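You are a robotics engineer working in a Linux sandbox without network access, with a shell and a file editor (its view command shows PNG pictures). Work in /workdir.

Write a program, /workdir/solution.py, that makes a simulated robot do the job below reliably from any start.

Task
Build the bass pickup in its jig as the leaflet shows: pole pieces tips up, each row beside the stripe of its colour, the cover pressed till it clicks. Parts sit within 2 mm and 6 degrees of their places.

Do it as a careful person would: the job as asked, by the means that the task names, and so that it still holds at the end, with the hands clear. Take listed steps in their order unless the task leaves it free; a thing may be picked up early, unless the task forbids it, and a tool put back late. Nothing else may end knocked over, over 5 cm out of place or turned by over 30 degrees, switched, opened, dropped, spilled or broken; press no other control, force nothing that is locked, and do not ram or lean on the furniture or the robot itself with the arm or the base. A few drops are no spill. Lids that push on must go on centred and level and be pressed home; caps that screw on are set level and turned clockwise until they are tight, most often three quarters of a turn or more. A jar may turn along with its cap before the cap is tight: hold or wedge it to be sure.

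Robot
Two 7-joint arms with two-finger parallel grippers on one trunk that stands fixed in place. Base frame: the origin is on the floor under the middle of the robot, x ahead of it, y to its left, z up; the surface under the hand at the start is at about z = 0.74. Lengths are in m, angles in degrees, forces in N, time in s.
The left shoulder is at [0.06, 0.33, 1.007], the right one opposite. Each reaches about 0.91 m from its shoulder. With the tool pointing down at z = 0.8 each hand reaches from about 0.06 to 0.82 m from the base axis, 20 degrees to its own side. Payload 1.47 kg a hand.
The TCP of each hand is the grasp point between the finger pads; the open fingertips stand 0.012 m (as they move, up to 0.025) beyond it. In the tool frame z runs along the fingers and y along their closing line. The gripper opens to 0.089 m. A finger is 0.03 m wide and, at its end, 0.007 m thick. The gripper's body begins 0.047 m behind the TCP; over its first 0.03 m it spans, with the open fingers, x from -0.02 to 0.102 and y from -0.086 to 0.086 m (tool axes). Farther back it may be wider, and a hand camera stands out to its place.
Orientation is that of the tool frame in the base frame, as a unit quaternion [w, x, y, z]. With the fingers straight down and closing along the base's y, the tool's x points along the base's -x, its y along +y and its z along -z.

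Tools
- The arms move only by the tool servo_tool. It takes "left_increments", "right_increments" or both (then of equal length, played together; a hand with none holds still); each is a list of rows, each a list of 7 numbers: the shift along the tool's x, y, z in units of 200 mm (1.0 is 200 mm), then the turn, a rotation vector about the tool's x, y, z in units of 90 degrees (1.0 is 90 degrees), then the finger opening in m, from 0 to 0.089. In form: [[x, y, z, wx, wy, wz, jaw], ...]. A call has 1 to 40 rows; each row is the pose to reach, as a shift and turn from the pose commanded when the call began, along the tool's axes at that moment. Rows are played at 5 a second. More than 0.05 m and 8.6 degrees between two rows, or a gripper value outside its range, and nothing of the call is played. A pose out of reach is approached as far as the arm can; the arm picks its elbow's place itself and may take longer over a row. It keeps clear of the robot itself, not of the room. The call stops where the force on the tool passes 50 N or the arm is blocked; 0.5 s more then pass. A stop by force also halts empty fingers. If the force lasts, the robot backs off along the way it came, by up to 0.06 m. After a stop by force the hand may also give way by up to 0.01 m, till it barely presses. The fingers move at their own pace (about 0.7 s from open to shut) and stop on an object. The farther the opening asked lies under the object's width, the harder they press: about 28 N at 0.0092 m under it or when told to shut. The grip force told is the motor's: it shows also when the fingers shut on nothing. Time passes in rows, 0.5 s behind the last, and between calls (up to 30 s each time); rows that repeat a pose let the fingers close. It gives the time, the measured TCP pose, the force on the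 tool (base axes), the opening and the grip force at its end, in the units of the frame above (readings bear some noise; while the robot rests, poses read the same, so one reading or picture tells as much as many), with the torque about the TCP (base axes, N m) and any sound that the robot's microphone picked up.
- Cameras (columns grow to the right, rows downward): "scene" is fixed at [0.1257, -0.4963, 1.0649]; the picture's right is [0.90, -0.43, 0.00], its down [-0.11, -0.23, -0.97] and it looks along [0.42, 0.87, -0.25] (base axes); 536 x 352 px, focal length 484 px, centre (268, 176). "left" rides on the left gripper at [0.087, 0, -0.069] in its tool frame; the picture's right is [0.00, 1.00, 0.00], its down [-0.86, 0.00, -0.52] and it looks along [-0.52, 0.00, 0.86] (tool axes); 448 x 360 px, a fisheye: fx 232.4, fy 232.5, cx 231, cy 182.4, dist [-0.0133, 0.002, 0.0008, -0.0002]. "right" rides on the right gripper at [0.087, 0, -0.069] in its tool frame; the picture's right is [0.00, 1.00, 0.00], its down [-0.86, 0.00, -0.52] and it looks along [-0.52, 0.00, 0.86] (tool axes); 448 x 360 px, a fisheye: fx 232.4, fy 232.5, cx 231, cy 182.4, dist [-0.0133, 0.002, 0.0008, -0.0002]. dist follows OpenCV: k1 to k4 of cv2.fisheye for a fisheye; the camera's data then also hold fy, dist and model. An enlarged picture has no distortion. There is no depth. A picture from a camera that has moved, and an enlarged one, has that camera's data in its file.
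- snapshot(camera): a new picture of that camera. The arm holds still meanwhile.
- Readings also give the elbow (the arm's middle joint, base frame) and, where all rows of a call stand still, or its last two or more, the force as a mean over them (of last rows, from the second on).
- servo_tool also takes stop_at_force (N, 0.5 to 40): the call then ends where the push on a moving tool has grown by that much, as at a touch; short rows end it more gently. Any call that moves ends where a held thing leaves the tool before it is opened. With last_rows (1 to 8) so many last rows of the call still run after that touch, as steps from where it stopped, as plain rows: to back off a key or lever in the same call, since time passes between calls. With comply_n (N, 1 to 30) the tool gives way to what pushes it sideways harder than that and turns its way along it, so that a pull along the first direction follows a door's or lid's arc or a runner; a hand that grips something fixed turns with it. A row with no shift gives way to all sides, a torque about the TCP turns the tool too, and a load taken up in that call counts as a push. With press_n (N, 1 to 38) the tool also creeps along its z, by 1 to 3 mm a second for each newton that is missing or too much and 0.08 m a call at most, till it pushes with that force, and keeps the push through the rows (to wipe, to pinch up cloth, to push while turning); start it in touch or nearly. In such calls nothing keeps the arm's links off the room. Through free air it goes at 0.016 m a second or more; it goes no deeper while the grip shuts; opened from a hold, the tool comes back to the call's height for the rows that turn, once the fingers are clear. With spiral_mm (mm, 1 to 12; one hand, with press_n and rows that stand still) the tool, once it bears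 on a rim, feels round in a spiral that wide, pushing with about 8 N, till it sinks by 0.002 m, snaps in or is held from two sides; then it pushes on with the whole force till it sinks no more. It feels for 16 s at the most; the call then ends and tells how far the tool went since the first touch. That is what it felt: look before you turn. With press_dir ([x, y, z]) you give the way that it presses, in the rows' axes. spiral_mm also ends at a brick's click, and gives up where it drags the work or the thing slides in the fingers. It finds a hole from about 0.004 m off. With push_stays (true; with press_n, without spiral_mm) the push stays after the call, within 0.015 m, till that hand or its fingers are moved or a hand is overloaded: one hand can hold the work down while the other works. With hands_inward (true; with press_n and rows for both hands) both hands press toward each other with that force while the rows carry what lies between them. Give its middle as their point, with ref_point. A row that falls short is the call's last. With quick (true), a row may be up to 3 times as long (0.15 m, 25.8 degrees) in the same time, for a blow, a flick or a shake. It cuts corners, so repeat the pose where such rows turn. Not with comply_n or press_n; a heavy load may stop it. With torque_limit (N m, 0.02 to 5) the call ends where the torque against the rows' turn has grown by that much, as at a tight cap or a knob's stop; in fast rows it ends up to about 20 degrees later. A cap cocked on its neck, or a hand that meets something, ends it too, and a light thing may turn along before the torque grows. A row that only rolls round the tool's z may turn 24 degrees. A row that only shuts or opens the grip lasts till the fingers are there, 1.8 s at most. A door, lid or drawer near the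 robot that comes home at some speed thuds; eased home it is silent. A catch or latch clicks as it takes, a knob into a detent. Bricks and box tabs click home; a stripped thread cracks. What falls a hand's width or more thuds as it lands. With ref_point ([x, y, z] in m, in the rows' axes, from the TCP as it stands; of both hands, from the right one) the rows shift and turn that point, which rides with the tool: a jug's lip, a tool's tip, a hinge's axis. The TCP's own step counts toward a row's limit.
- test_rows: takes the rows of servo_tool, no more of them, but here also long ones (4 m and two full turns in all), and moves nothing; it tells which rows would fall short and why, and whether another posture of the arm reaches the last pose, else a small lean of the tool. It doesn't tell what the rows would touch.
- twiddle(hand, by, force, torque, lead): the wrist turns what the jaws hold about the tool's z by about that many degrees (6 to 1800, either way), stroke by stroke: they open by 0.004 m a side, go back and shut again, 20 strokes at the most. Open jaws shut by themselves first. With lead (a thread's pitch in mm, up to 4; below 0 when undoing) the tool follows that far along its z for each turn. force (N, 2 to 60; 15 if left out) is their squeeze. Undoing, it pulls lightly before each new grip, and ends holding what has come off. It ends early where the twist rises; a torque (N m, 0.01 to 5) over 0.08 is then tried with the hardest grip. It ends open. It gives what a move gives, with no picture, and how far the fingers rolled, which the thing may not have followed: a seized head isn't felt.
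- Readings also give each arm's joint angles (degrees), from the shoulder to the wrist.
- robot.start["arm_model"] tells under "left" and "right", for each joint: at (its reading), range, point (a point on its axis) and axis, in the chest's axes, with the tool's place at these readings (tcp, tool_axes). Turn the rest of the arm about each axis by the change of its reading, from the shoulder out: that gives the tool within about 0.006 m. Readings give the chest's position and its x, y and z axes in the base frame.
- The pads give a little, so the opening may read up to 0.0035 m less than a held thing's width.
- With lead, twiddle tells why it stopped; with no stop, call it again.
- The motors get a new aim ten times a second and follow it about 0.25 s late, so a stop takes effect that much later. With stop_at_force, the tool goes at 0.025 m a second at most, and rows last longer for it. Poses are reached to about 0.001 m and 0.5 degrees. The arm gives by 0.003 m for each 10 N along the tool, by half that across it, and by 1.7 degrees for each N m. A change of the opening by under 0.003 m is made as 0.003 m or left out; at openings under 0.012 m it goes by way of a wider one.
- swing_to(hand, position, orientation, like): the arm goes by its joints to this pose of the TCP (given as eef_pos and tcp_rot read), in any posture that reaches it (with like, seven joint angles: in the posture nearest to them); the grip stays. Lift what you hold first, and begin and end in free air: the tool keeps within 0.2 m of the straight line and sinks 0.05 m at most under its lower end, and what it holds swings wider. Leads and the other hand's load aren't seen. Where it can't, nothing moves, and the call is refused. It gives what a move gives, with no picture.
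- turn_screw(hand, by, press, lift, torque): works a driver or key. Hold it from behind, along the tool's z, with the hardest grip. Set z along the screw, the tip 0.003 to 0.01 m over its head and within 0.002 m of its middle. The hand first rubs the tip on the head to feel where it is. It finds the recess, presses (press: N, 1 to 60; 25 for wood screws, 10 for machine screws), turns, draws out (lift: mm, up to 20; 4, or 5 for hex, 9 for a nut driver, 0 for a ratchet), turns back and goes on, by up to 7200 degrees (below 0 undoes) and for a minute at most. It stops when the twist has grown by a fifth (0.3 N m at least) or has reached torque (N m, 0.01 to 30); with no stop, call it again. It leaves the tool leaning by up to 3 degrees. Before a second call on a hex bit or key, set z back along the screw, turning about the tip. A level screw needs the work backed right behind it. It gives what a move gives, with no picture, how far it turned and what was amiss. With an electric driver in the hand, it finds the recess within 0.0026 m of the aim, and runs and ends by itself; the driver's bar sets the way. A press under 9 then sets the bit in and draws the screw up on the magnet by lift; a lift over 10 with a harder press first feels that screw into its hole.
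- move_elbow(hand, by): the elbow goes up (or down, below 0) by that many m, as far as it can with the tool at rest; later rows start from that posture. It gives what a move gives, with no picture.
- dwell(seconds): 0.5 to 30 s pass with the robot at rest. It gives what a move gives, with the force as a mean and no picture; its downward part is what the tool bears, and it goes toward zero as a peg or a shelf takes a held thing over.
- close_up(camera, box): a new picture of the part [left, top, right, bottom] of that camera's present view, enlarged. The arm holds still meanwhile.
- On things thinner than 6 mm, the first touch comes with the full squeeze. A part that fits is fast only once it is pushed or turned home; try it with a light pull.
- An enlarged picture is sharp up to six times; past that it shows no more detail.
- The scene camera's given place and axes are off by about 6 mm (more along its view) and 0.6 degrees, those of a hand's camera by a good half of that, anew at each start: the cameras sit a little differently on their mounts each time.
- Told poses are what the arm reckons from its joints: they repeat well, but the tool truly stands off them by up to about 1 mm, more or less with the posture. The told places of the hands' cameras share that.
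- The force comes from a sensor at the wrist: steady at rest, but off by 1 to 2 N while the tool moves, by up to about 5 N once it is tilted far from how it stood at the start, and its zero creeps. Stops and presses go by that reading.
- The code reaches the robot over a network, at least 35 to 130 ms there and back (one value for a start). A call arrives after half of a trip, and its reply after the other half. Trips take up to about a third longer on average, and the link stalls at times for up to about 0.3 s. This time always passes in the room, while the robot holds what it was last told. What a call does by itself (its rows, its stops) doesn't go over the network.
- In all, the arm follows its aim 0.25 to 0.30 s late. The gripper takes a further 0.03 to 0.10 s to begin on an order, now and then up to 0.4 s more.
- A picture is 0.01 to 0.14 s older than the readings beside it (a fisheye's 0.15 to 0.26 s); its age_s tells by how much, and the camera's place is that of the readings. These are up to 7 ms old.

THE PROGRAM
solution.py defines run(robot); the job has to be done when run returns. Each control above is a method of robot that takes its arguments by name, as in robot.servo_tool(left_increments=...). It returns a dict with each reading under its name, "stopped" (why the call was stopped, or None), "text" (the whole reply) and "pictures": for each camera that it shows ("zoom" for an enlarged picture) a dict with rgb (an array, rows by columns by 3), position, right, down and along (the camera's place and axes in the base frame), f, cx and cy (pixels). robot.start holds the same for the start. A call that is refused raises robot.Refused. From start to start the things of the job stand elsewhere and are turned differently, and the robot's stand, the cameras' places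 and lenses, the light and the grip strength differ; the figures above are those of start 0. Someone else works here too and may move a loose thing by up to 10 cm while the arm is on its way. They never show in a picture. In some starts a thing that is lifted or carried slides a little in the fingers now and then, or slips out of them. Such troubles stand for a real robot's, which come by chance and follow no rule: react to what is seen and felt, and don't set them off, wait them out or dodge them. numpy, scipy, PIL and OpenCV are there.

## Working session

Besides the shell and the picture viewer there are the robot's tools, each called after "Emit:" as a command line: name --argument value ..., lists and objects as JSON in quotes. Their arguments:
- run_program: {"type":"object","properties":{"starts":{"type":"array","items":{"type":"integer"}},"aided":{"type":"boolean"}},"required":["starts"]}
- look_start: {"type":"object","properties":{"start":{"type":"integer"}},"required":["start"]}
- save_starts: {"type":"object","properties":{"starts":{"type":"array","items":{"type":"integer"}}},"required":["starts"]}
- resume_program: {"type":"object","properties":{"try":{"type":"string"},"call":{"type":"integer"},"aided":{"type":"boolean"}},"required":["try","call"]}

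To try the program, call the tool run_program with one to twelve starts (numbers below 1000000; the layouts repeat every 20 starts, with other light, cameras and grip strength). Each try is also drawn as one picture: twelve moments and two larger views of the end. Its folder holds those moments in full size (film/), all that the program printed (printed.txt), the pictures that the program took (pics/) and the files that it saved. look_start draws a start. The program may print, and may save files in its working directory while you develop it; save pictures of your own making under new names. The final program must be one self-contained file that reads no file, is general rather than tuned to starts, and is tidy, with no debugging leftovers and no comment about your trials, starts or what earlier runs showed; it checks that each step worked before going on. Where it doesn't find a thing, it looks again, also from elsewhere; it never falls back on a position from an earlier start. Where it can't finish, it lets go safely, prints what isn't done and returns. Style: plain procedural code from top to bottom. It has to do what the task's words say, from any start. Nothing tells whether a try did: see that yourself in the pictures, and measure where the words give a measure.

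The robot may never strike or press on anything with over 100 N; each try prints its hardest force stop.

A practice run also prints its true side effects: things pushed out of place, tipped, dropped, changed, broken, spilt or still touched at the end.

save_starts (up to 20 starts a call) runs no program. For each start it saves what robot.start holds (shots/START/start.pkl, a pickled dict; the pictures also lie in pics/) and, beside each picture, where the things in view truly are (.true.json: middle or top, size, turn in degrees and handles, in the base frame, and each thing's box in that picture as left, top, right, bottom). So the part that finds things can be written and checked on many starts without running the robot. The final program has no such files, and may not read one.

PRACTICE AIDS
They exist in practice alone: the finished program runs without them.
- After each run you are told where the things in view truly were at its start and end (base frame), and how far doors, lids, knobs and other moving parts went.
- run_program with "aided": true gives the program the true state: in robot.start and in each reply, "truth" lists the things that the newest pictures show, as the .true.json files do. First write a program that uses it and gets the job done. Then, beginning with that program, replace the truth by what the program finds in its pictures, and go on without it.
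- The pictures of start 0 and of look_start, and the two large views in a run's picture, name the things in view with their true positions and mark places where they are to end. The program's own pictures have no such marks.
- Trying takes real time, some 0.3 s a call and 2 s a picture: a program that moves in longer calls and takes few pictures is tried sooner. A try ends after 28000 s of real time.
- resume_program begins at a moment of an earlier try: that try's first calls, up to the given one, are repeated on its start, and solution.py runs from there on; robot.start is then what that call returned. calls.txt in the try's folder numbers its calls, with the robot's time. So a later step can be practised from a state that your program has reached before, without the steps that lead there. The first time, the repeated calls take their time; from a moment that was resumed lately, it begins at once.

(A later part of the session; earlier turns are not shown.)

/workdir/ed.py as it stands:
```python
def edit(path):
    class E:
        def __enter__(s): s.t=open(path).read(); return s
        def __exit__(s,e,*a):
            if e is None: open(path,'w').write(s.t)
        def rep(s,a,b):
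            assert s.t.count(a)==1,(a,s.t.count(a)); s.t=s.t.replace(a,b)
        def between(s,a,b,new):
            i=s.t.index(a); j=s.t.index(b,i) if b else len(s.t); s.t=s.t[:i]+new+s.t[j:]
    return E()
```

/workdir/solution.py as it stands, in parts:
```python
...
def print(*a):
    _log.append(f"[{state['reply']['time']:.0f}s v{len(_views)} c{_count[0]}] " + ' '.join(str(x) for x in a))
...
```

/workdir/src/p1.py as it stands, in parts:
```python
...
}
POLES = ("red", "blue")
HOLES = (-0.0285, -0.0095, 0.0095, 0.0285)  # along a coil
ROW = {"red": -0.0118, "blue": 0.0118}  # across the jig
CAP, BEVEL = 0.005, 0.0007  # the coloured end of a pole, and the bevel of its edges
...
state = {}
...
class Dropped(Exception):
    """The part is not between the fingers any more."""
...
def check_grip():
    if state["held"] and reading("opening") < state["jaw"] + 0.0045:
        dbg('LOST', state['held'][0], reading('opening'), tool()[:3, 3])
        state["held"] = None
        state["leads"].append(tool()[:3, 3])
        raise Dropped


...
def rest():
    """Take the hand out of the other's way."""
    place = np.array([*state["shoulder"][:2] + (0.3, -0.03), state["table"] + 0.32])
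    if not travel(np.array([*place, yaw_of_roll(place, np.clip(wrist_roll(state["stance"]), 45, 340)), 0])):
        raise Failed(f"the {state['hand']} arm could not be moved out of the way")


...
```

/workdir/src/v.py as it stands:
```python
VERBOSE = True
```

```bash
cd /workdir && cat src/p2.py
```

```text
# ------------------------------------------------------ what is on the table

def map_points(mask, z):
    cells = np.argwhere(mask)
    return np.column_stack([MAP_LOW + CELL * cells, np.full(len(cells), z)])


def map_cells(points):
    cells = np.clip(np.rint((np.asarray(points)[..., :2] - MAP_LOW) / CELL), 0, np.array(MAP_SHAPE) - 1).astype(int)
    return cells[..., 0], cells[..., 1]


def chart(view, middle, half):
    """Enter in the map where the view shows wood and white paper, and where bare table has ever been seen."""
    first, last = (np.clip(((middle[:2] + h - MAP_LOW) / CELL).astype(int), 0, MAP_SHAPE) for h in (-half, half))
    for name, height in (("table", 0), ("white", 0), ("wood", BOARD)):
        _, rgb, seen = plan_view(view, MAP_LOW + first * CELL, MAP_LOW + (last - 0.5) * CELL,
                                 state["table"] + height, CELL)
        patch = state["map"][name][first[0]:last[0], first[1]:last[1]]
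        patch[seen] = colours(rgb)[name][seen] | (patch[seen] & (name == "table"))


def tidied(mask, operation, size):
    return cv2.morphologyEx(mask.astype(np.uint8), operation, np.ones((size, size))) > 0


def chart_room():
    """The tall things, from the map: the wall along the table's left edge, and the leaning leaflet."""
    bare = tidied(state["map"]["table"], cv2.MORPH_OPEN, 5)
    edge = int(np.percentile([np.flatnonzero(row)[-1] for row in bare if row.any()], 75))
    state["wall"] = MAP_LOW[1] + CELL * (edge + 2)
    white = tidied(state["map"]["white"][:, :edge - 5], cv2.MORPH_CLOSE, 5)
    _, labels, stats, _ = cv2.connectedComponentsWithStats(white.astype(np.uint8))
    areas = stats[1:, cv2.CC_STAT_AREA] * CELL ** 2
    if len(areas) == 0 or areas.max() < 0.015:
        return
    paper = labels == areas.argmax() + 1
    front = map_points(paper & (paper.cumsum(axis=0) == 1), state["table"])
    on_line, base = np.zeros(len(front), bool), None
    for yaw in range(-35, 36):
        depth = front @ frame(yaw=yaw)[:3, 0]
        votes = abs(depth[:, None] - depth) < 0.003
        if votes.sum(1).max() > on_line.sum():
            on_line = votes[votes.sum(1).argmax()]
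            base = frame(front[on_line].mean(0), yaw)
    ends = np.sort(apply(np.linalg.inv(base), front[on_line])[:, 1])[[0, -1]]
    half = np.array([LEAFLET[0] / 2, (ends[1] - ends[0]) / 2 + 0.012, 0.004])
    face = base @ frame([-0.004, ends.mean(), 0], pitch=LEAFLET[1] - 90) @ frame([half[0], 0, 0])
    state["leaflet"] = face, half
    state["tall"] = apply(face, grid(half[0], half[1], 0.007))


def on_jig(points, margin=0.0):
    return (abs(apply(np.linalg.inv(state["jig"]), points)[..., :2]) < np.add((0.06, 0.05), margin)).all(-1)


def in_bounds(points):
    """Which points are over the working area: not behind the leaflet, nor over a large thing or off the table."""
    before = apply(np.linalg.inv(state["leaflet"][0]), points)[..., 2] > 0 if state["leaflet"] else True
    return before & (~state["map"]["beyond"][map_cells(points)] | on_jig(points, 0.04))


def on_level(view, points, z):
    """Where the sight lines through the points meet the level z."""
    eye = view["camera"][:3, 3]
    return eye + (points - eye) * (eye[2] - z) / (eye[2] - np.asarray(points)[..., 2:])


def spot_poles(view, middle, half):
    found, cell = [], 0.0007
    points, rgb, seen = plan_view(view, middle[:2] - half, middle[:2] + half, state["table"] + 0.016, cell)
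    masks = colours(rgb)
    for kind in POLES:
        for patch, centre, length, width, _ in blobs(masks[kind] & seen & in_bounds(points), points, cell):
            cap = np.array([*centre, state["table"] + 0.016])
            if length > 0.018 or width < 0.004 or on_jig(cap) or not seen[tidied(patch, cv2.MORPH_DILATE, 5)].all():
                continue
            distance = np.linalg.norm(points[..., :2] - centre, axis=-1)
            if (masks["table"] | masks["wood"])[(distance > 0.009) & (distance < 0.02)].mean() < 0.4:
                continue
            in_block = masks["wood"][(distance > 0.009) & (distance < 0.013)].mean() > 0.6
            f = frame(on_level(view, cap, state["table"] + SIZE[kind][2] + SOCKET * in_block))
            f, share = fit([view], kind, coarse_fit(view, kind, f, 0.004, 0), spans=(0.001, 0.0006))
            found.append(dict(kind=kind, frame=f, share=share))
    return found


def spot_slabs(view, middle, half):
    found, cell = [], 0.0012
    for kind, stand in (("plate", CORK), ("coil", 0), ("cover", 0)):
        z = state["table"] + stand + SIZE[kind][2]
        points, rgb, seen = plan_view(view, middle[:2] - half, middle[:2] + half, z, cell)
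        seen &= in_bounds(on_level(view, points, state["table"]))
        mask = tidied(colours(rgb)[kind] & seen, cv2.MORPH_OPEN, 3)
        for _, centre, length, width, angle in blobs(mask, points, cell):
            if not (-0.02 < length - SIZE[kind][0] < 0.02 and -0.008 < width - SIZE[kind][1] < 0.018) \
                    or on_jig([*centre, z]):
                continue
            results = []
            for top in {z, z - stand}:
                f = frame(on_level(view, (*centre, z), top), angle)
                results.append(fit([view], kind, coarse_fit(view, kind, f, 0.008, 6), rise=0.001,
                                   spans=(0.0015, 0.001, 0.0006)))
            f, share = max(results, key=lambda result: result[1])
            if share > 0.55:
                found.append(dict(kind=kind, frame=f, share=share))
    return found


def wholly_seen(view, thing, middle, half):
    points = apply(thing["frame"], corners(thing["kind"]))
    return bool((abs(points - middle)[:, :2] < half - 0.004).all() and in_sight(view, points, 0.006).all())


def take_stock(view, middle, half):
    """Bring the list of loose parts up to date with what the view shows around the middle."""
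    def same(a, b):
        gap = np.linalg.norm(a["frame"][:2, 3] - b["frame"][:2, 3])
        return a["kind"] == b["kind"] and gap < (0.012 if a["kind"] in POLES else 0.02)

    found = spot_slabs(view, middle, half) + spot_poles(view, middle, half)
    for thing in state["things"]:
        if (abs(thing["frame"][:2, 3] - middle[:2]) < half).all() and not any(same(thing, new) for new in found):
            f, share = fit([view], thing["kind"], coarse_fit(view, thing["kind"], thing["frame"], 0.004, 0))
            found += [dict(thing, frame=f, share=share)] * (share > 0.7)
    state["things"] = found + [thing for thing in state["things"] if not any(same(thing, new) for new in found)
                               and not wholly_seen(view, thing, middle, half)]
    return found


def survey(yaw=90):
    """Look over the whole table around the jig and list the loose parts."""
    x, y = state["jig"][:2, 3]
    tiles = []
    for aside in (0.27, 0.08, -0.11, -0.3):
        middle = np.array([x - 0.02, y + aside, state["table"]])
        if travel(viewpoint(middle - (0.02, max(aside - 0.17, 0), 0), yaw, 0.24, 0.01)):
            tiles += [(look(frame(middle + (dx, 0, 0)), 0.17, 0.17), middle + (dx, 0, 0)) for dx in (-0.11, 0.11)]
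    for view, middle in tiles:
        chart(view, middle, 0.2)
    if state["leaflet"] is None and tiles:
        chart_room()
    state["map"]["beyond"] = tidied(~tidied(state["map"]["table"], cv2.MORPH_OPEN, 3), cv2.MORPH_OPEN, 45)
    state["things"] = []
    for view, middle in tiles:
        state["things"] += [thing for thing in spot_slabs(view, middle, 0.19) + spot_poles(view, middle, 0.19)]
    things, state["things"] = sorted(state["things"], key=lambda thing: -thing["share"]), []
    for thing in things:
        if not any(np.linalg.norm(thing["frame"][:2, 3] - other["frame"][:2, 3]) < 0.014 for other in state["things"]):
            state["things"].append(thing)


# --------------------------------------------------------- keeping clear

def solids(but=None):
    """All that is known to stand about, as boxes: the frame of the top, the size and the material."""
    boxes = [(state["jig"] @ frame(top), size, material) for top, size, material in JIG]
    for thing in state["things"] + state["built"]:
        kind, f = thing["kind"], thing["frame"]
        if thing is not but and kind in POLES:
            boxes += [(f, (*SIZE[kind][:2], CAP), kind),
                      (f @ frame([0, 0, -CAP]), np.array(SIZE[kind]) - (0, 0, CAP), "steel")]
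        elif thing is not but:
            boxes.append((f, SIZE[kind], kind))
        if thing is not but and kind == "plate":
            boxes += [(f @ frame([u, v, PIN]), (0.004, 0.004, PIN), kind) for u in (-0.019, 0.019) for v in ROW.values()]
    return boxes


def obstacles(point, but=None, radius=0.17):
    """Points on what stands near the point, and on the leaflet."""
    low = [map_points(tidied(state["map"]["wood"], cv2.MORPH_OPEN, 3), state["table"] + BOARD - 0.0004)]
    for f, (length, width, height), _ in solids(but):
        for depth in (0,) if is_level(f) else (0, height / 2, height):
            low.append(apply(f, grid(length / 2, width / 2, 0.004) - (0, 0, depth)))
    low = np.vstack(low)
    return np.vstack([points[np.linalg.norm(points[:, :2] - point[:2], axis=1) < reach]
                      for points, reach in ((low, radius - 0.08), (state["tall"], radius))])


def handy_place():
    """Where the hand in use works best, within the left one's reach."""
    return state["jig"][:2, 3] - (0.04, 0 if state["hand"] == "left" else 0.17)


def free_stance(stance, gap=0.015):
    """The stance, drawn toward the middle of the work till it is in reach and clear of the tall things."""
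    stance, middle = np.array(stance, float), handy_place() - (0.06, 0.02)
    for _ in range(40):
        stance[3] = yaw_of_roll(stance, np.clip(wrist_roll(stance), 40, 350))
        if in_reach(stance) and clearance(tool_frame(stance), state["jaw"], state["tall"]) > gap \
                and posture(stance) is not None:
            break
        stance[:2] += 0.006 * (middle - stance[:2]) / max(np.linalg.norm(middle - stance[:2]), 0.006)
    return stance


def viewpoint(point, yaw, height=0.085, back=0.035):
    """A free stance to look at the point from; where it has to stand back, it is higher, to see past the fingers."""
    stance = free_stance(stance_facing(point, yaw, height, back))
    beyond = (point - stance[:3]) @ frame(yaw=stance[3])[:3, 0]
    return free_stance(raised(stance, max(beyond + 0.01, 0)))


# ------------------------------------------------- a part that lies anyhow

def evidence(view, kind):
    """For each pixel: how much it speaks for the part's two materials, and how far off known things are."""
    rows, columns = np.indices(view["rgb"].shape[:2])[:, 1::2, 1::2].reshape(2, -1)
    rays = np.column_stack([columns - view["cx"], rows - view["cy"], np.full(len(rows), view["f"])]) / view["f"]
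    eye, ends = view["camera"][:3, 3], apply(view["camera"], rays)
    depth = (eye[2] - state["table"]) / np.maximum(eye[2] - ends[:, 2], 0.1)
    known = np.full(len(rays), "table")
    for f, size, material in solids():
        to_box, half = np.linalg.inv(f), np.array(size) * (0.5, 0.5, 1)
        hit = entry(apply(to_box, eye), apply(to_box, ends), -half, half * (1, 1, 0))
        known[hit < depth], depth = "steel" if material == "cover" else material, np.minimum(hit, depth)

    def image(values):
        small = values.reshape(len(view["rgb"]) // 2, -1).astype(np.float32)
        return cv2.resize(small, view["rgb"].shape[1::-1], interpolation=cv2.INTER_NEAREST)

    ground = apply(view["camera"], rays * depth[:, None])
    seen = image(in_sight(view, ground) & in_bounds(ground))
    masks, spread = colours(cv2.GaussianBlur(view["rgb"], (0, 0), 0.8)), 0.001 * view["f"] / np.median(depth)
    layers = []
    for material, weight in ((kind, 2), ("steel", 0.8)) if kind in POLES else ((kind, 1),) * 2:
        expected = cv2.GaussianBlur(image(known == material.replace("cover", "steel")), (0, 0), spread) > 0.1
        layer = seen * weight * np.where(masks[material], np.where(expected, 0.2, 1), -0.6)
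        layers.append(cv2.GaussianBlur(layer.astype(np.float32), (0, 0), spread / 2))
    return np.array(layers + [image(depth)])


def skin(kind):
    """Points all over a part, from its middle, with their normals and areas."""
    a, b, c = np.array(SIZE[kind]) / 2
    spacing, radius = 0.0017 if kind in POLES else 0.006, b if kind == "coil" else 0.00475
    levels = np.linspace(-c + 0.0005, c - 0.0005, int(2 * c / spacing) + 1)
    rows = [[u, v, z, du, dv, 0, spacing * 2 * c / len(levels)]
            for u, v, _, du, dv, _, _ in ring(a, b, radius, spacing) for z in levels]
    for inset in np.arange(0.0005, b, spacing):
        rows += [[u, v, side * c, 0, 0, side, spacing * min(spacing, inset + spacing / 2)] for side in (-1, 1)
                 for u, v in ring(a - inset, b - inset, max(radius - inset, 0), spacing)[:, :2]]
    return np.split(np.array(rows), [3, 6], axis=1)


def search(views, kind, place, half):
    """The frame in which the part best covers what the views show of its colours, and how well it does."""
    layers, (points, normals, areas) = [evidence(view, kind) for view in views], skin(kind)
    steel = (points[:, 2] < SIZE[kind][2] / 2 - CAP) & (kind in POLES)
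    weights = areas.ravel() / (np.prod(sorted(SIZE[kind])[1:]) * len(views))
    chance = np.random.default_rng(0)

    def sample(view, layer, spots):
        u, v = np.rint(project(view, spots.reshape(-1, 3))).astype(int).T
        values = layer[:, v.clip(0, layer.shape[1] - 1), u.clip(0, layer.shape[2] - 1)].reshape(3, *spots.shape[:-1])
        return values[:2] * ((spots - view["camera"][:3, 3]) @ view["camera"][:3, 2] < values[2] + 0.002)

    def merits(middles, turns):
        spots, outward = (v @ turns.as_matrix().transpose(0, 2, 1) for v in (points, normals))
        spots += middles[:, None]
        foot = spots[..., 2].min(1) - state["table"]
        merit = -100 * abs(foot - foot.clip(0, 0.04)) - ~in_bounds(middles)
        for view, layer in zip(views, layers):
            to_eye = view["camera"][:3, 3] - middles
            distance = np.linalg.norm(to_eye, axis=1)
            to_eye /= distance[:, None]
            facing = np.maximum(np.einsum("npk,nk->np", outward, to_eye), 0)
            bright = 2 * facing * outward[..., 2] - to_eye[:, 2:] > 0.2  # where steel mirrors the ceiling
            values = sample(view, layer, spots)
            scale = (np.linalg.norm(view["camera"][:3, 3] - place) / distance) ** 2
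            merit += (np.where(steel, values[1] * bright, values[0]) * facing) @ weights * scale
        return merit

    cells = np.vstack([grid(half, half, half / 50) + (*place[:2], state["table"] + z)
                       for z in np.arange(0.004, 0.05, 0.003)])
    votes = in_bounds(cells) * sum(sample(view, layer, cells)[0].clip(0) ** 2 for view, layer in zip(views, layers))
    seeds = cells[chance.choice(np.argsort(-votes)[:30 if kind in POLES else 1000], 2000)]
    lean = chance.normal(0, 2 if kind in POLES else 0.4, (2000, 3))
    turns = Rotation.from_euler("z", chance.uniform(0, 2 * np.pi, (2000, 1))) * Rotation.from_rotvec(lean)
    middles = seeds - turns.apply(points[~steel].mean(0))
    for step in 0.75 ** np.arange(13):
        merit = merits(middles, turns)
        parents = np.repeat(np.argsort(-merit)[:60], 10)
        scatter = step * (np.arange(600) % 10 > 0)[:, None] * chance.normal(size=(2, 600, 3))
        middles = middles[parents] + scatter[0] * SIZE[kind][0] ** 0.5 * 0.02
        turns = Rotation.from_rotvec(scatter[1] * 0.35) * turns[parents]
    f = frame(middles[0])
    f[:3, :3] = turns[0].as_matrix()
    return f @ frame([0, 0, SIZE[kind][2] / 2]), float(merit.max())


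def refined(views, kind, f):
    """The searched frame, right side up, and fitted to the part's edges if they can be made out."""
    if kind in POLES:
        f = frame(f[:3, 3], np.degrees(np.arctan2(f[1, 2], f[0, 2])), np.degrees(np.arccos(f[2, 2])))
        start, lean, enough = frame(apply(f, [0, 0, -CAP / 2]) + (0, 0, CAP / 2)), 0.01, 0.85
    else:
        f = f @ frame([0, 0, -SIZE[kind][2]], pitch=180) if f[2, 2] < 0 else f
        start, lean, enough = f, 5, 0.5
    if f[2, 2] > 0.55:
        fitted = fit(views, kind, start, rise=0.004, lean=lean, spans=(0.004, 0.002, 0.001))[0]
        share = np.median([fit([view], kind, fitted, spans=(0.001, 0.0006))[1] for view in views])
        dbg('hunt share', round(share, 2))
        f = fitted if share > enough else f
    return frame(f[:3, 3], heading(f)) if is_level(f) else f


def hunt(kind, place):
    """Look for a part near the place from all round, first widely, then closely. Returns it, or None."""
    place, sides = np.array([*place[:2], state["table"] + 0.01]), [(90, -1), (90, 1), (270, 1), (270, -1)]
    set_jaw(0.035)
    for half, height in ((0.12, 0.14), (SIZE[kind][0] / 2 + 0.02, 0.085)):
        views = [look(frame(place), half, half) for yaw, side in sides
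                 if travel(viewpoint(place + (0.45 * side * height, 0, 0), yaw, height, 0.03))]
        for view in views:
            chart(view, place, half)
        f, merit = search(views, kind, place, half) if len(views) > 1 else (None, 0)
        dbg('hunt', kind, len(views), f is not None and described(kind, f), 'merit', round(merit, 2))
        if merit < 0.3:
            return None
        place, sides = middle_of(kind, f), sides[::-1]
    f = refined(views, kind, f)
    dbg('hunt fit', described(kind, f))
    state["things"].append(dict(kind=kind, frame=f))
    return state["things"][-1]
```

```bash
cd /workdir && cat src/p3.py
```

```text
# ------------------------------------------------------------- taking a part

def landing(kind, grip, width):
    """How to set a part down: the hand's pitch, the point that meets the table, and whether the part then stands."""
    x, _, z = (tool_frame(np.zeros(5)) @ grip)[:3, 2 if kind in POLES else 0]
    upright = np.degrees(np.arctan2(-x, z) if kind in POLES else np.arctan(z / x))
    for pitch in (np.clip(upright, -30, 70), 45 * (z < -0.8)):
        hand = tool_frame([0, 0, 0, 0, pitch])
        body, tips = apply(hand @ grip, corners(kind)), apply(hand, grid(0.016, 0, 0.02) + (0, 0, fingertip(width)))
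        stands = (hand @ grip)[2, 2] > 0.88 and body[:, 2].min() < tips[:, 2].min() + 0.002
        if stands or kind not in POLES:
            break
    return pitch, np.array([*body[:, :2].mean(0), min(body[:, 2].min(), tips[:, 2].min())]), stands


def grasps(kind, f):
    """The ways to take a part at the frame. From a grip that is not square it has to be set down again."""
    size, axes, level, pole = np.array(SIZE[kind]), f[:3, :3].T, is_level(f), kind in POLES
    slopes = abs(axes[:, 2])
    depths = (0.006, 0.004, 0.002) if kind == "plate" else (GRIP[kind],) if level else (0.0085, 0.006)
    for across in np.flatnonzero(slopes[1:] < (0.3 if pole else 0.72)) + 1:
        along, up = sorted({0, 1, 2} - {across}, key=lambda k: slopes[k])
        ahead = np.cross(axes[across], UP)
        width = size @ abs(axes @ np.cross(UP, ahead)) / np.linalg.norm(ahead)
        offsets = (0.008, size[along] / 2 + 0.008) if pole else (0.01, 0.022, 0.032)
        for turn, offset, pitch, depth, gap in product(
                range(0, 360, 15 if pole and level else 180), (0, *offsets, *np.negative(offsets)),
                (0, 12, -12, 24, -24), depths, (0.004, 0.002)):
            yaw = np.degrees(np.arctan2(ahead[1], ahead[0])) + turn
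            tip = middle_of(kind, f) + offset * axes[along]
            top = (middle_of(kind, f)[2] + np.clip(offset, -size[along] / 4, size[along] / 4) * axes[along, 2]
                   if pole else tip[2]) + (size[up] * slopes[up] - size[across] * slopes[across]) / 2
            tip[2] = max(top - depth, state["table"] + 0.001 + 0.016 * abs(np.sin(np.radians(pitch))))
            if (pole and offset and pitch) or tip[2] > top - 0.6 * depths[-1]:
                continue
            stance = np.array([*tip, wrist_yaw(tip, yaw), pitch])
            stance[:3] -= tool_frame(stance)[:3, 2] * fingertip(width)
            square = level and pitch == 0 and abs(offset) < 0.011
            handy = square or pole and not level and landing(kind, between(tool_frame(stance), f), width)[2]
            cost = (0.003 * (not handy) + 0.00004 * abs(pitch) + (0.06 if pole else 0.02) * abs(offset)
                    + 0.3 * (0.004 - gap) + 0.4 * (depths[0] - depth) + 0.005 * slopes[across]
                    + 0.000002 * abs(wrist_roll(stance) - 100)
                    + sum(0.004 for other in state["tried"] if np.linalg.norm(other[:2] - stance[:2]) < 0.006
                          and abs(wrap(other[3] - yaw, 180)) < 20))
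            yield dict(stance=stance, least=size[across], width=width, opening=width + 2 * gap, square=square, cost=cost,
                       sink=0.003 * (not level or top - tip[2] < 0.003))


def best_grasp(thing):
    """The way to take a part that leaves the most room for the least trouble, or None."""
    points, best = obstacles(thing["frame"][:3, 3], thing), None
    for way in sorted(grasps(thing["kind"], thing["frame"]), key=lambda way: way["cost"]):
        if best and best["merit"] > 0.005 - way["cost"]:
            break
        if not in_reach(raised(way["stance"], 0.04)):
            continue
        hand = tool_frame(way["stance"])
        near = points[points[:, 2] > -extent(hand, way["width"], -UP) - 0.0003]
        gap = min(clearance(hand, way["opening"], near), clearance(hand, way["width"], near) + 0.002)
        way.update(gap=gap, merit=min(gap, 0.005) - way["cost"])
        if gap > -0.001 and not (best and best["merit"] > way["merit"]) and posture(way["stance"]) is not None:
            best = way
    return best


def forget(thing):
    state["things"] = [other for other in state["things"] if other is not thing]


def let_go(rise=0.025):
    state["held"] = None
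    set_jaw(max(reading("opening") + 0.007, 0.0155))
    move(raised(state["stance"], rise), settle=0)


def lose_track(thing):
    forget(thing)
    state["leads"].append(thing["frame"][:3, 3])


def sight(thing, yaw):
    """Look at a part from above. Returns it as it stands now, or None if it doesn't, and the view."""
    kind, place = thing["kind"], thing["frame"][:3, 3]
    view, half = None, 0.06 if kind in POLES else 0.085
    if travel(viewpoint(place, yaw)):
        view = look(frame(place), half, half)
        chart(view, place, half)
        near = [other for other in take_stock(view, place, half)
                if other["kind"] == kind and np.linalg.norm(other["frame"][:2, 3] - place[:2]) < 0.03]
        forget(thing)
        if near:
            thing = min(near, key=lambda other: np.linalg.norm(other["frame"][:2, 3] - place[:2]))
            dbg('first look', kind, place, 'moved', round(np.linalg.norm(thing['frame'][:2, 3] - place[:2]), 4), thing['frame'][:3, 3], 'share', round(thing['share'], 2))
            if thing["share"] > (0.8 if kind in POLES else 0.6):
                return thing, view
    dbg('not sighted', kind, place)
    lose_track(thing)
    return None, view


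def look_closely(thing, first):
    """The part's frame from a second view just over it; None if it doesn't stand there as thought."""
    kind, f = thing["kind"], thing["frame"]
    second = look(f, *(np.array(SIZE[kind][:2]) / 2 + 0.014))
    f = fit([first, second], kind, f, rise=0.004, spans=(0.003, 0.0015, 0.0008))[0]
    stand = f[2, 3] - state["table"] - SIZE[kind][2]
    usual = min((0, SOCKET if kind in POLES else CORK), key=lambda level: abs(level - stand))
    line = f[:3, 3] - second["camera"][:3, 3]
    f[:3, 3] += 0.7 * (usual - stand) * line / line[2]
    f, share = fit([second], kind, f, spans=(0.001, 0.0005))
    dbg('second look', (f[:3, 3] - thing['frame'][:3, 3]) * 1000, 'height', round((stand - usual) * 1000, 1), 'share', round(share, 2))
    return f if share > 0.5 and abs(usual - stand) < 0.0025 else None


def take(thing, way, view=None):
    """Grip the part and lift it; after a first view, look again on the way down. Returns whether it is held."""
    kind, f, stance, over = thing["kind"], thing["frame"], way["stance"], state["stance"]
    dbg('way', ' '.join(f'{k} {np.round(v * 1.0, 4)}' for k, v in way.items()))
    set_jaw(way["opening"])
    if view is None or abs(stance[3] - over[3]) > 45:
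        over = viewpoint(middle_of(kind, f), stance[3])
        if not travel(over):
            return False
    hover = max(apply(f, corners(kind))[:, 2].max() + 0.012, state["table"] + 0.03,
                *(top[2, 3] + 0.008 for top, _, _ in solids() if np.linalg.norm(top[:2, 3] - stance[:2]) < 0.09))
    rise = hover + fingertip(way["opening"]) - stance[2]
    if not shift(raised(stance, rise)):
        return False
    if view is not None:
        f = look_closely(thing, view)
    if f is not None:
        stance = stance_of(f @ between(thing["frame"], tool_frame(stance)), stance[3])
        state["tried"].append(stance)
        move(raised(stance, rise - 0.006), settle=0)
        feel_down(stance[2] - way["sink"], 3)
        if tool()[2, 3] < stance[2] + 0.0012 + way["sink"] / 2:
            grip = between(tool_frame(state["stance"]), frame(f[:3, 3], stance[3]) if is_level(f) else f)
            grip[1, 3] += state["pad_middle"] - middle_of(kind, grip)[1]
            state["held"] = kind, grip
            forget(thing)
            set_jaw(way["least"] - 0.01)
            dbg('gripped', reading('opening'), reading('finger_force'), 'dz', (tool()[2, 3] - stance[2]) * 1000)
            if reading("opening") > way["width"] + 0.003:
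                let_go(0)
        dbg('BUMP', (tool()[2, 3] - stance[2]) * 1000) if not state['held'] else None
        move(raised(stance, rise + 0.003), settle=0)
    shift(over)
    if state["held"]:
        state["tried"].pop()
    return state["held"] is not None


def free_spots(kind, rolls):
    """Places and yaws on the bare table with room for the part, the handiest first."""
    bare = tidied(state["map"]["table"], cv2.MORPH_CLOSE, 3) & ~tidied(state["map"]["wood"], cv2.MORPH_OPEN, 3)
    for f, (length, width, _), _ in solids():
        bare[map_cells(apply(f, grid(length / 2, width / 2, CELL)))] = False
    room = cv2.distanceTransform(bare.astype(np.uint8), cv2.DIST_L2, 5) * CELL
    spots = map_points(room > 0.02, state["table"])
    spots = spots[(np.rint(spots[:, :2] / CELL) % 8 == 0).all(1)]
    outline = grid(*np.array(SIZE[kind][:2]) / 2, 0.01)
    for least, spot, roll in product((0.028, 0.012), sorted(spots, key=lambda p: np.hypot(*p[:2] - handy_place())), rolls):
        yaw = yaw_of_roll(spot, roll)
        if room[map_cells(apply(frame(spot, yaw), outline))].min() > least:
            yield spot, yaw


def set_aside():
    """Set the held part down on a free spot, upright if it can be."""
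    (kind, grip), width = state["held"], reading("opening")
    pitch, foot, stands = landing(kind, grip, width)
    for spot, yaw in free_spots(kind, (180, 150, 210) if pitch > 30 else (110, 180, 60, 240)):
        stance = np.array([*spot - apply(frame(yaw=yaw), foot), yaw, pitch])
        again = np.array([*spot + (0, 0, 0.06), yaw, 0])
        if not (in_reach(stance) and in_reach(again)) or clearance(tool_frame(again), 0.06, state["tall"]) < 0.03 \
                or clearance(tool_frame(stance), width + 0.008, obstacles(spot, radius=0.25)) < 0.006 \
                or posture(stance) is None or not travel(raised(stance, 0.08)):
            continue
        shift(raised(stance, 0.015))
        feel_down(stance[2] - 0.006, 3)
        dbg('set aside', kind, spot, 'pitch', round(pitch), stands, 'dz', (tool()[2, 3] - stance[2]) * 1000)
        if tool()[2, 3] < stance[2] + 0.005:
            let_go()
            if stands or kind not in POLES:
                state["things"].append(dict(kind=kind, frame=frame(spot + (0, 0, SIZE[kind][2]), yaw)))
            else:
                state["leads"].append(spot)
            return
    raise Failed(f"no free spot was found for the {kind} part")


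def hand_over(thing):
    """The right hand brings a part that the left one can't take to where it can."""
    rest()
    use("right")
    try:
        way = best_grasp(thing)
        if way and take(thing, way):
            set_aside()
        else:
            forget(thing)
    finally:
        state["held"] = None
        set_jaw(0.06)
        rest()
        use("left")


def fetch(kind):
    """End with a part of that kind held squarely in the left hand."""
    surveys = [90, 130, 50]
    for _ in range(30):
        choices = [thing for thing in state["things"] if thing["kind"] == kind]
        if state["leads"]:
            thing, view = hunt(kind, state["leads"].pop()), None
        elif choices:
            way, thing = max(((best_grasp(thing), thing) for thing in choices),
                             key=lambda choice: choice[0]["merit"] if choice[0] else -1)
            set_jaw(way["opening"] if way else 0.03)
            thing, view = sight(thing, way["stance"][3] if way else 90)
        elif surveys:
            survey(surveys.pop(0))
            if not any(thing["kind"] == kind for thing in state["things"]) and len(surveys) == 2:
                state["leads"] = [state["jig"][:3, 3] + (x, y, 0) for y in (-0.38, 0.22, -0.18, 0.02) for x in (-0.16, 0.04)]
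            continue
        else:
            break
        if thing is None:
            continue
        state["leads"].clear()
        way = best_grasp(thing)
        if way is None:
            dbg('NO GRASP', kind, thing['frame'][:3, 3])
            hand_over(thing)
        elif not take(thing, way, view):
            lose_track(thing)
        elif way["square"]:
            return
        else:
            set_aside()
    raise Failed(f"no {kind} part could be found and taken")


# ------------------------------------------------------------ putting it in

def measure_held(felt):
    """See how the part sits between the fingers. Returns the view, or None if the part can't be made out."""
    kind, grip = state["held"]
    guess, height, pole = tool() @ grip, SIZE[kind][2], kind in POLES
    view = look(guess @ frame([0, 0, -height]), *(np.array(SIZE[kind][:2]) / 2 + 0.014))
    spans = (0.0008, 0.0005, 0.0003) if pole else (0.002, 0.0012, 0.0006, 0.0004)
    f, share = guess, 0.0
    for reach, turn in ((0, 0), (0.002, 0), (0.003, 4), (0.008, 16)):
        start = coarse_fit(view, kind, guess, reach, turn, (0, 2 if turn else 1, 4), True) if reach else guess
        result = fit([view], kind, start, rise=0.003 if turn else 0.0001 if felt else 0.0004,
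                     lean=3 if turn or pole else 0.01, is_held=True, spans=spans)
        if result[1] > share + 0.05:
            f, share = result
        if share > 0.8:
            state["pad_middle"] = (state["pad_middle"] + between(tool(), f)[1, 3]) / 2
            break
    change = between(tool() @ grip, f)
    dbg('held', kind, reach, 'change', change[:3, 3] * 1000, Rotation.from_matrix(change[:3, :3]).as_rotvec(degrees=True), 'share', round(share, 2))
    if share < 0.5:
        return None
    pitch = -np.degrees(np.arcsin(f[2, 0]))
    foot = frame(apply(f, [0, 0, -height]), heading(f), pitch * (abs(pitch) > 2))
    state["held"] = kind, between(tool(), foot @ frame([0, 0, height]))
    return view


def put_in(seat, lip, engaged):
    """Lower the held part into its seat and let go. Returns the seat as it was last seen, or None.

    A part that misses comes to rest at the lip's height over its seat; under the engaged height it is in.
    """
    kind, seat = state["held"][0], seat @ frame(yaw=180 * (abs(wrap(heading(seat) - 90)) > 90))

    def aim(height):
        return raised(stance_of(seat @ np.linalg.inv(state["held"][1]), 90), height)

    if not travel(aim(lip + 0.04)):
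        return None
    for attempt, aside in enumerate(((0, 0), (0, 0), (0, 6), (0, -6), (6, 0), (-6, 0), (0, 12), (0, -12))):
        shift(aim(lip + 0.012))
        view = measure_held(attempt > 0)
        if view is None:
            return None
        if kind in POLES:
            to_mouth = frame([0, 0, lip - SIZE[kind][2]])
            mouth, share = fit([view], "hole", seat @ to_mouth, spans=(0.002, 0.001, 0.0005))
            dbg('hole', between(seat @ to_mouth, mouth)[:2, 3] * 1000, round(share, 2))
            seat = mouth @ np.linalg.inv(to_mouth) if share > 0.6 else seat
        move(aim(lip + 0.002) + np.array([*aside, 0, 0, 0]) * 0.0001, settle=1)
        touched = feel_down(aim(-0.002)[2])
        left = tool()[2, 3] - aim(0)[2]
        dbg('down', kind, attempt, 'touched', touched, 'left', round(left * 1000, 2), 'xy', (tool()[:2, 3] - aim(0)[:2]) * 1000, 'F', reading('wrist_force'))
        if left < engaged:
            let_go()
            return seat
        if abs(left - lip) < 0.003 and kind in POLES:
            state["held"] = kind, state["held"][1] @ frame([0, 0, lip - left])
    return None


def inspect(kind, seat):
    """Look at the jig from above. Returns the frame of the part if it is seen at its seat, else None."""
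    above = stance_facing(state["jig"][:3, 3], 90 + wrap(heading(seat) - 90, 180), 0.085, 0.04)
    shift(above)
    view = look(state["jig"] @ frame([0, 0, 0.02]), 0.06, 0.05)
    f, share = fit([view], kind, seat, spans=(0.002, 0.0012, 0.0006, 0.0004))
    off = between(seat, f)
    u, v = project(view, apply(f, grid(0.35 * SIZE[kind][0], 0.35 * SIZE[kind][1], 0.001))).astype(int).T
    coloured = colours(view["rgb"][v.clip(0, len(view["rgb"]) - 1), u.clip(0, view["rgb"].shape[1] - 1)])[kind].mean()
    dbg('inspect', kind, off[:3, 3] * 1000, round(heading(off), 2), 'coloured', round(coloured, 2), 'share', round(share, 2))
    return frame(f[:3, 3], heading(f)) if share > 0.4 and coloured > 0.4 and np.hypot(*off[:2, 3]) < 0.002 else None


def press_home(kind, seat):
    """Press the part down, the cover till it clicks. Returns its frame if it is felt and seen to sit, else None."""
    state["clicked"] = False
    opening = 0.037 if kind == "cover" else 0
    proud = press(seat, 8 if kind == "coil" else 3, opening)
    if kind == "cover":
        for force in (22, 36, 40) if proud < 0.003 else ():
            if not state["clicked"]:
                press(seat, force, opening)
        proud = press(seat, 3, opening) if state["clicked"] else 1
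    dbg(kind, 'felt', round(proud * 1000, 2))
    return inspect(kind, seat @ frame([0, 0, proud])) if abs(proud) < 0.0015 else None


def after_drop(kind, seat):
    """Lift the empty hand and look whether the part fell into its seat. Returns the seat if so, else None."""
    for _ in range(3):
        if move(raised(state["stance"], 0.012), settle=0):
            break
    set_jaw(0.03)
    return seat if on_jig(state["leads"][-1]) and inspect(kind, seat) is not None else None


def install(kind, seat, lip, engaged):
    """Fetch a part, put it in, and feel and see that it sits. Returns its frame."""
    for _ in range(8):
        try:
            fetch(kind)
            place = put_in(seat, lip, engaged)
            if place is None:
                set_aside()
        except Dropped:
            place = after_drop(kind, seat)
        if place is not None:
            place = press_home(kind, place)
            if place is not None:
                state["built"].append(dict(kind=kind, frame=place))
                state["leads"].clear()
                return place
            state["leads"] = [seat[:3, 3]]
    raise Failed(f"the {kind} part would not go in")


def build():
    plate = install("plate", state["jig"] @ frame([0, 0, BED + SIZE["plate"][2]]), 0.002, 0.0015)
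    plate = plate @ frame(yaw=180 * (abs(heading(between(state["jig"], plate))) > 90))
    coils = {colour: install("coil", plate @ frame([0, ROW[colour], SIZE["coil"][2]]), 0.008, 0.006)
             for colour in POLES}
    for colour, u in product(POLES, HOLES):
        install(colour, coils[colour] @ frame([-u, 0, SIZE[colour][2] - SIZE["coil"][2]]), 0.014, 0.009)
    install("cover", plate @ frame([0, 0, SIZE["cover"][2]]), 0.014, 0.003)
    dbg('DONE')


def run(robot):
    set_up(robot)
    try:
        use("right")
        rest()
        use("left")
        calibrate(find_jig())
        survey()
        dbg('things', '; '.join(f"{t['kind']} {t['frame'][:3, 3]} {t['share']:.2f}" for t in state['things']))
        build()
    except Failed as reason:
        print(f"Not done: {reason}.")
    state["held"] = None
    rest()
```

```bash
cd /workdir && sed -n 325,490p src/p1.py; cat src/dbg.py; cat build.sh; cat dg.py
```

```text
        gap = (np.linalg.norm(np.maximum(outside, 0), axis=1) + np.minimum(outside.max(axis=1), 0)).min(initial=gap)
    return float(gap)


def path_is_free(first, last):
    """Whether the joints can go straight between two postures, clear of the room and high over the table."""
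    gaps = []
    for angles in np.linspace(first, last, 30):
        f, _, gap = arm_at(angles)
        gaps.append([gap, clearance(f, state["jaw"], state["tall"]),
                     -extent(f, state["jaw"], -UP) - state["table"] - 0.038])
    return bool((np.min(gaps, axis=0) > np.min([gaps[0], gaps[-1], [0.015] * 3], axis=0) - 0.004).all())


def swing(stance, angles):
    """Go to the stance by the joints. Returns whether the hand arrived."""
    goal = tool_frame(stance)
    x, y, z, w = Rotation.from_matrix(goal[:3, :3]).as_quat().tolist()
    try:
        state["reply"] = state["robot"].swing_to(hand=state["hand"], position=[float(v) for v in stance[:3]],
                                                 orientation=[w, x, y, z], like=angles.tolist())
    except state["robot"].Refused:
        return False
    state["swaying"] = True
    dbg(*off_plan(angles)) if off_plan(angles) else None
    stopped = str(state["reply"]["stopped"] or "")
    arrived = not stopped and np.linalg.norm(tool()[:3, 3] - stance[:3]) < 0.003
    if arrived:
        state.update(command=goal, stance=np.array(stance, float), samples=np.full(3, 3.0))
    else:
        state.update(command=tool(), stance=stance_of(tool(), stance[3]), samples=np.ones(3))
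    check_grip()
    if "blocked" in stopped or "force" in stopped:
        state["wall"] -= 0.008
        move(state["stance"] + (-0.02, -0.03, 0.02, 0, 0), settle=0)
    return arrived


def hub(stance):
    """A stance in the free air before the shoulder, with the wrist rolled as at the given one."""
    place = state["shoulder"] + (0.37, -0.15 * SIDE[state["hand"]], 0)
    return np.array([*place[:2], max(stance[2], state["table"] + 0.12),
                     yaw_of_roll(place, np.clip(wrist_roll(stance), 45, 340)), 0])


def plan(route):
    """A posture for each stance of the route, with a free path to it; None if there is none."""
    postures = [np.array(reading("joint angles"))]
    for stance in route:
        angles = posture(stance)
        if angles is None:
            return None
        turned_over = np.array([wrap(angles[0] + 180), -angles[1], wrap(angles[2] + 180), *angles[3:]])
        choices = [angles] + [turned_over] * int(abs(turned_over[[0, 2]]).max() < 160)
        choices.sort(key=lambda choice: abs(choice - postures[-1]).max())
        postures.append(next((choice for choice in choices if path_is_free(postures[-1], choice)), None))
        if postures[-1] is None:
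            return None
    return postures[1:]


def shift(stance):
    """A short way through free air; by the joints if it can be, as that keeps the elbow off the wall."""
    postures = np.linalg.norm(stance[:3] - state["stance"][:3]) > 0.02 and plan([stance])
    return swing(stance, postures[0]) if postures else move(stance)


def travel(stance):
    """Rise clear of the table's things and swing to the stance, if need be by a way round."""
    if state["stance"][2] < state["table"] + 0.08:
        shift(at_height(state["stance"], state["table"] + 0.09))
    start, wall = state["stance"], state["wall"]
    halfway = raised((start + stance) / 2, 0.01)
    for stops in ([], [halfway], [hub(stance)], [hub(start)], [hub(start), hub(stance)]):
        postures = plan(stops + [stance])
        dbg('route', len(stops) + 1, stance, 'J', np.round(postures[-1])) if postures and (VERBOSE or stops) else None
        if postures and all(map(swing, stops + [stance], postures)):
            return True
        if state["wall"] != wall:
            break
    dbg('NO ROUTE', stance)
    return False


def rest():
    """Take the hand out of the other's way."""
    place = np.array([*state["shoulder"][:2] + (0.3, -0.03), state["table"] + 0.32])
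    if not travel(np.array([*place, yaw_of_roll(place, np.clip(wrist_roll(state["stance"]), 45, 340)), 0])):
        raise Failed(f"the {state['hand']} arm could not be moved out of the way")


def press(top, force=3.0, opening=0.0, give=0.004):
    """Bring the fingertips down on a level top. Returns how far above it they stopped."""
    level = top[2, 3] + fingertip(opening)
    above = np.array([*top[:2, 3], level + give + 0.006, 90 + wrap(heading(top) - 90, 180), 0])
    if state["stance"][2] < above[2] - 0.002:
        move(at_height(state["stance"], above[2]), settle=0)
    set_jaw(opening)
    if not shift(above):
        raise Failed("the hand could not get over the jig")
    feel_down(level - give - force * 0.0005, force)
    height = tool()[2, 3] - level
    if not move(above, settle=0):
        move(above, settle=0)
    return float(height)


# ---------------------------------------------------------------- pictures

def told_camera(picture):
    f = frame(picture["position"])
    axes = np.stack([picture["right"], picture["down"], picture["along"]], axis=1)
    f[:3, :3] = Rotation.from_matrix(axes).as_matrix()
    return f


def as_view(picture):
    """A picture with its corrected camera frame and with the table's colour made standard."""
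    rgb = picture["rgb"].astype(np.float32)
    r, g, b = rgb[::3, ::3].reshape(-1, 3).T
    bluish = (g > 1.06 * r) & (g < 1.45 * r) & (b > 1.05 * g) & (b < 1.4 * g) & (g > 25)
    if bluish.mean() > 0.1:
        state["gain"] = TABLE_BLUE / np.median(np.stack([r, g, b], 1)[bluish], axis=0)
    told = told_camera(picture)
    return dict(picture, rgb=rgb * np.float32(state.get("gain", 1)), told=told, camera=told @ state["correction"],
                tool=tool(), opening=reading("opening"), held=state["held"])


def project(view, points):
    """Columns and rows of base-frame points; whole numbers are the pixels' middles."""
    x, y, z = ((points - view["camera"][:3, 3]) @ view["camera"][:3, :3]).T
    if view.get("model") == "fisheye":
        r = np.maximum(np.hypot(x, y), 1e-9)
        angle = np.arctan2(r, z)
        scale = angle * (1 + sum(k * angle ** (2 * i + 2) for i, k in enumerate(view["dist"]))) / r
    else:
        scale = 1 / np.maximum(z, 1e-3)
    return np.stack([view["cx"] + view["f"] * x * scale,
                     view["cy"] + view.get("fy", view["f"]) * y * scale], axis=-1) - 0.5


def look(f, half_length, half_width):
    """An enlarged picture of the hand's camera that takes in a rectangle around the frame."""
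    if state["swaying"]:
        state.update(reply=state["robot"].dwell(seconds=0.8), swaying=False)
    rows, columns = state["lens"]["rgb"].shape[:2]
    camera = tool() @ state["mount"] @ state["correction"]
    pixels = project(dict(state["lens"], camera=camera), apply(f, grid(half_length, half_width, half_width)))
    low = np.clip(np.floor(pixels.min(0)), 0, [columns - 30, rows - 30])
    high = np.clip(np.ceil(pixels.max(0)) + 1, low + 30, [columns, rows])
    reply = state["robot"].close_up(camera="left", box=[int(v) for v in (*low, *high)])
    return as_view(reply["pictures"]["zoom"])


def entry(eye, points, low, high):
    """At which share of their length the sight lines from the eye to the points enter the box; 9 if they don't."""
    d = points - eye
    d = np.where(abs(d) < 1e-9, 1e-9, d)
    a, b = (np.array(low) - eye) / d, (np.array(high) - eye) / d
    enter, leave = np.minimum(a, b).max(-1), np.maximum(a, b).min(-1)
    return np.where((enter < leave) & (leave > 0), enter, 9)


def in_sight(view, points, margin=0.002, behind_held=True):
    """Which points are in the picture and not hidden by the gripper, what it holds or the leaflet."""
    pixels = project(view, points)


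# ======== development hooks
import pickle, time, sys, zlib
_snaps = {}
def restore(robot, folder, call):
    snaps = pickle.load(open(f'/workdir/runs/{folder}/snaps.pkl', 'rb'))
    state.update(pickle.loads(zlib.decompress(snaps[call])), robot=robot, lens=snaps['lens'])
    _snaps.update({k: v for k, v in snaps.items() if k != 'lens' and k < call})
    _count[0] = call
_views = []
_log = []
VERBOSE = globals().get('VERBOSE', False)
def print(*a):
    _log.append(f"[{state['reply']['time']:.0f}s v{len(_views)} c{_count[0]}] " + ' '.join(str(x) for x in a))
def off_plan(angles):
    d = np.array(reading('joint angles')) - angles
    return ('   off plan', np.round(angles), np.round(d)) if abs(d).max() > 5 else None
_as_view = as_view
def as_view(picture):
    v = _as_view(picture)
    f = sys._getframe(1); names = []
    while f and len(names) < 6:
        names.append(f.f_code.co_name); f = f.f_back
    _views.append(dict({k: x for k, x in v.items() if k != 'rgb'}, gain=state.get('gain', 1), caller=names, table=state['table'], jig=state.get('jig'), time=state['reply']['time'],
                       built=list(state['built']), things=[dict(t) for t in state['things']], leaflet=state['leaflet'], call=_count[0], truth=_truth[0]))
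    v['n'] = len(_views) - 1
    return v
_count = [0]
_truth = [None]
DROPS = globals().get('DROPS', 0)
_dropped = {}
_first = {}
def described(kind, f):
    c = middle_of(kind, f); a = f[:3, 2] if kind in POLES else f[:3, 0]
    s = f"{(c * 1000).round(1)} tilt {np.degrees(np.arccos(f[2, 2])):.0f} yaw {np.degrees(np.arctan2(a[1], a[0])):.0f}"
    name = dict(plate='brass', coil='pickup coil', red='red-', blue='blue-', cover='eight')[kind]
    T = [t for t in _truth[0] or [] if t['name'].startswith(name)]
    if T:
        t = min(T, key=lambda t: np.linalg.norm(np.array(t['centre']) - c))
        s += f" TRUE err {((c - t['centre']) * 1000).round(1)} tilt {t['tilt']} yaw {t['yaw']}"
    return s
def _drop(robot, name, k):
    f = sys._getframe(2); names = []
    while f:
        names.append(f.f_code.co_name); f = f.f_back
    n = len(state['built'])
    if not DROPS or not state['held'] or name not in ('swing_to', 'servo_tool') or 'set_jaw' in names or 'feel_down' in names or 'set_aside' in names or _dropped.get(n, 0) >= DROPS:
        return None
    rng = np.random.default_rng([SEED, _count[0], int(robot.start['left_eef_pos'][0] * 1e4)])
    if rng.random() > (0.06 if 'take' in names else 0.5 if 'travel' in names else 0.75):
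        return None
    _dropped[n] = _dropped.get(n, 0) + 1
    now = tool(); h = state['hand']
    d = now[:3, :3].T @ (np.array(k['position']) - now[:3, 3]) if name == 'swing_to' else np.array(k[h + '_increments'][-1][:3]) * 0.2
    u = rng.uniform(0, 1) ** (0.5 if 'travel' in names else 1); L = max(np.linalg.norm(d), 1e-4); pace = min(0.022, L / 5)
    m = max(int(u * L / pace), 1)
    rows = [[*(d * min(u + (i - m) * pace / L, 1) / 0.2).tolist(), 0, 0, 0, state['jaw'] if i < m else min(reading('opening') + 0.008, 0.089)] for i in range(1, m + 3)]
    r = robot.servo_tool(**{h + '_increments': rows[-40:]})
    r = robot.servo_tool(**{h + '_increments': [[0, 0, -0.06, 0, 0, 0, rows[-1][-1]]] * 2 + [[0, 0, -0.06, 0, 0, 0, state['jaw']]] * 6})
    _count[0] += 1
    print('DROP', state['held'][0], names[:3], round(u, 2), apply(np.linalg.inv(state['jig']), now[:3, 3] + now[:3, :3] @ d * u) * 1000)
    return dict(r, stopped='dropped on purpose')
class _Robot:
    def __init__(self, robot):
        self.robot, self.start, self.Refused = robot, robot.start, robot.Refused
    def __getattr__(self, name):
        def call(**k):
            _snaps[_count[0]] = zlib.compress(pickle.dumps({a: b for a, b in state.items() if a not in ('robot', 'lens')} | dict(reply={a: b for a, b in state['reply'].items() if a != 'pictures'})), 1)
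            try:
                r = _drop(self.robot, name, k) or getattr(self.robot, name)(**k)
            except self.Refused as e:
                print('   REFUSED', name, {a: np.round(b, 3) for a, b in k.items() if a in ('position', 'like')}, e)
                raise
            _count[0] += 1
            if DROPS and _count[0] - _first.setdefault(len(state['built']), _count[0]) > 260:
                raise SystemExit('too many calls')
            if name == 'close_up':
                _truth[0] = r.get('truth')
            else:
                sound = [l for l in r['text'].split('\n') if 'sound' in l.lower() or 'heard' in l.lower()]
                if sound or VERBOSE or (r['stopped'] and ('stop_at_force' not in k or 'blocked' in r['stopped'] or 'left the' in r['stopped'])):
                    print('   ', name, r[state['hand'] + '_eef_pos'], 'stopped:', r['stopped'], 'J', r[state['hand'] + '_joint angles'], 'F', r[state['hand'] + '_wrist_force'], sound)
            return r
        return call
_run = run
def run(robot):
    t0 = time.time()
    np.set_printoptions(precision=4, suppress=True, linewidth=200)
    try:
        _run(_Robot(robot))
    finally:
        pickle.dump(dict(_snaps, lens=state['lens']), open('snaps.pkl', 'wb'))
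        pickle.dump(_views, open('views.pkl', 'wb'))
        pickle.dump({k: v for k, v in state.items() if k not in ('robot', 'reply', 'lens')}, open('state.pkl', 'wb'))
        print('real', round(time.time() - t0), 'views', len(_views))
        open('log.txt', 'w').write('\n'.join(_log) + '\n')
dbg = print
#!/bin/bash
# build.sh [final]
cd /workdir
if [ "$1" = final ]; then cat src/p1.py src/p2.py src/p3.py | grep -v '^ *dbg(' > solution.py
else (cat src/p1.py src/p2.py src/p3.py $1; cat src/dbg.py) > solution.py; fi
python -c "import ast;ast.parse(open('solution.py').read())"
import sys,glob,re
for d in sorted(glob.glob(f'runs/{sys.argv[1]}*'),key=lambda d:int(d.split('start')[1])):
    print('==',d[5:]); last=''
    for l in open(d+'/log.txt'):
        l=re.sub(r'\s+',' ',l.replace('np.','').replace('array','').replace('float64','')).strip(); keep=False
        num=lambda p:float(re.search(p+r' (-?[\d.]+)',l).group(1))
        if re.search('DROP |hunt|BUMP|NO GRASP|not sighted|LOST|set aside|NO ROUTE|after drop|Not done|DONE|REFUSED|blocked|rescue|stir|real |cover felt',l): keep=True
        elif ' down ' in l: keep=int(l.split(' down ')[1].split()[1])>0 or 'False' in l
        elif 'first look' in l: keep=num('moved')>0.005
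        elif 'second look' in l: keep=num('share')<0.6 or abs(num('height'))>1.5
        elif ' held ' in l and 'change' in l: keep=float(l.split(' held ')[1].split()[1])>0.002 or num('share')<0.75
        elif ' inspect ' in l: keep=num('share')<0.5 or max(abs(float(x)) for x in re.search(r'\[([^\]s]*)\]',l[l.index('inspect'):]).group(1).split())>1.5
        elif ' felt ' in l and 'calib' not in l: keep=abs(num('felt'))>0.7
        elif 'stopped: ' in l: keep=not re.search('stopped: None|changed by as much|left the tool|on purpose',l) or ("['heard" in l and 'snap' not in l)
        if ' hunt ' in l and ' fit ' not in l and ' share ' not in l and num('merit')>0.4: keep=False
        if 'LOST' in l and last and 'DROP' in last or 'hunt share' in l: keep=False
        l=re.sub(r'(\.\d)\d{3,}',r'\1',l) if 'DROP' in l else re.sub(r'(\.\d\d\d)\d+',r'\1',l); l=re.sub(r"\['[^]]*, '(\w+)'\]",r'\1',l); last=l if keep else last
        if keep: print(' ',l[:int(sys.argv[2]) if len(sys.argv)>2 else 150])
```

```bash
cd /workdir && cp -r src src_bak4 && python - <<'EOF'
from ed import edit
with edit('src/p3.py') as e:
    e.rep('''    except Failed as reason:
        print(f"Not done: {reason}.")
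    state["held"] = None
    rest()''', '''    except (Failed, robot.Refused) as reason:
        print(f"Not done: {', '.join(STEPS[len(state['built']):])}; {reason}.")
    for step in (set_aside, rest) if state["held"] else (rest,):
        try:
            step()
        except (Failed, Dropped, robot.Refused) as reason:
            print(f"Not done: clearing up; {reason}.")''')
with edit('src/p1.py') as e:
    e.rep('''POLES = ("red", "blue")
''', '''POLES = ("red", "blue")
STEPS = ("base plate", "first coil", "second coil", *(f"{c} pole {n}" for c in POLES for n in range(1, 5)), "cover")
''')
    e.rep('''        raise Dropped
''', '''        raise Dropped("the part has slipped out")
''')
EOF
./build.sh src/v.py && tail -5 solution.py
```

```text
        pickle.dump(_views, open('views.pkl', 'wb'))
        pickle.dump({k: v for k, v in state.items() if k not in ('robot', 'reply', 'lens')}, open('state.pkl', 'wb'))
        print('real', round(time.time() - t0), 'views', len(_views))
        open('log.txt', 'w').write('\n'.join(_log) + '\n')
dbg = print
```

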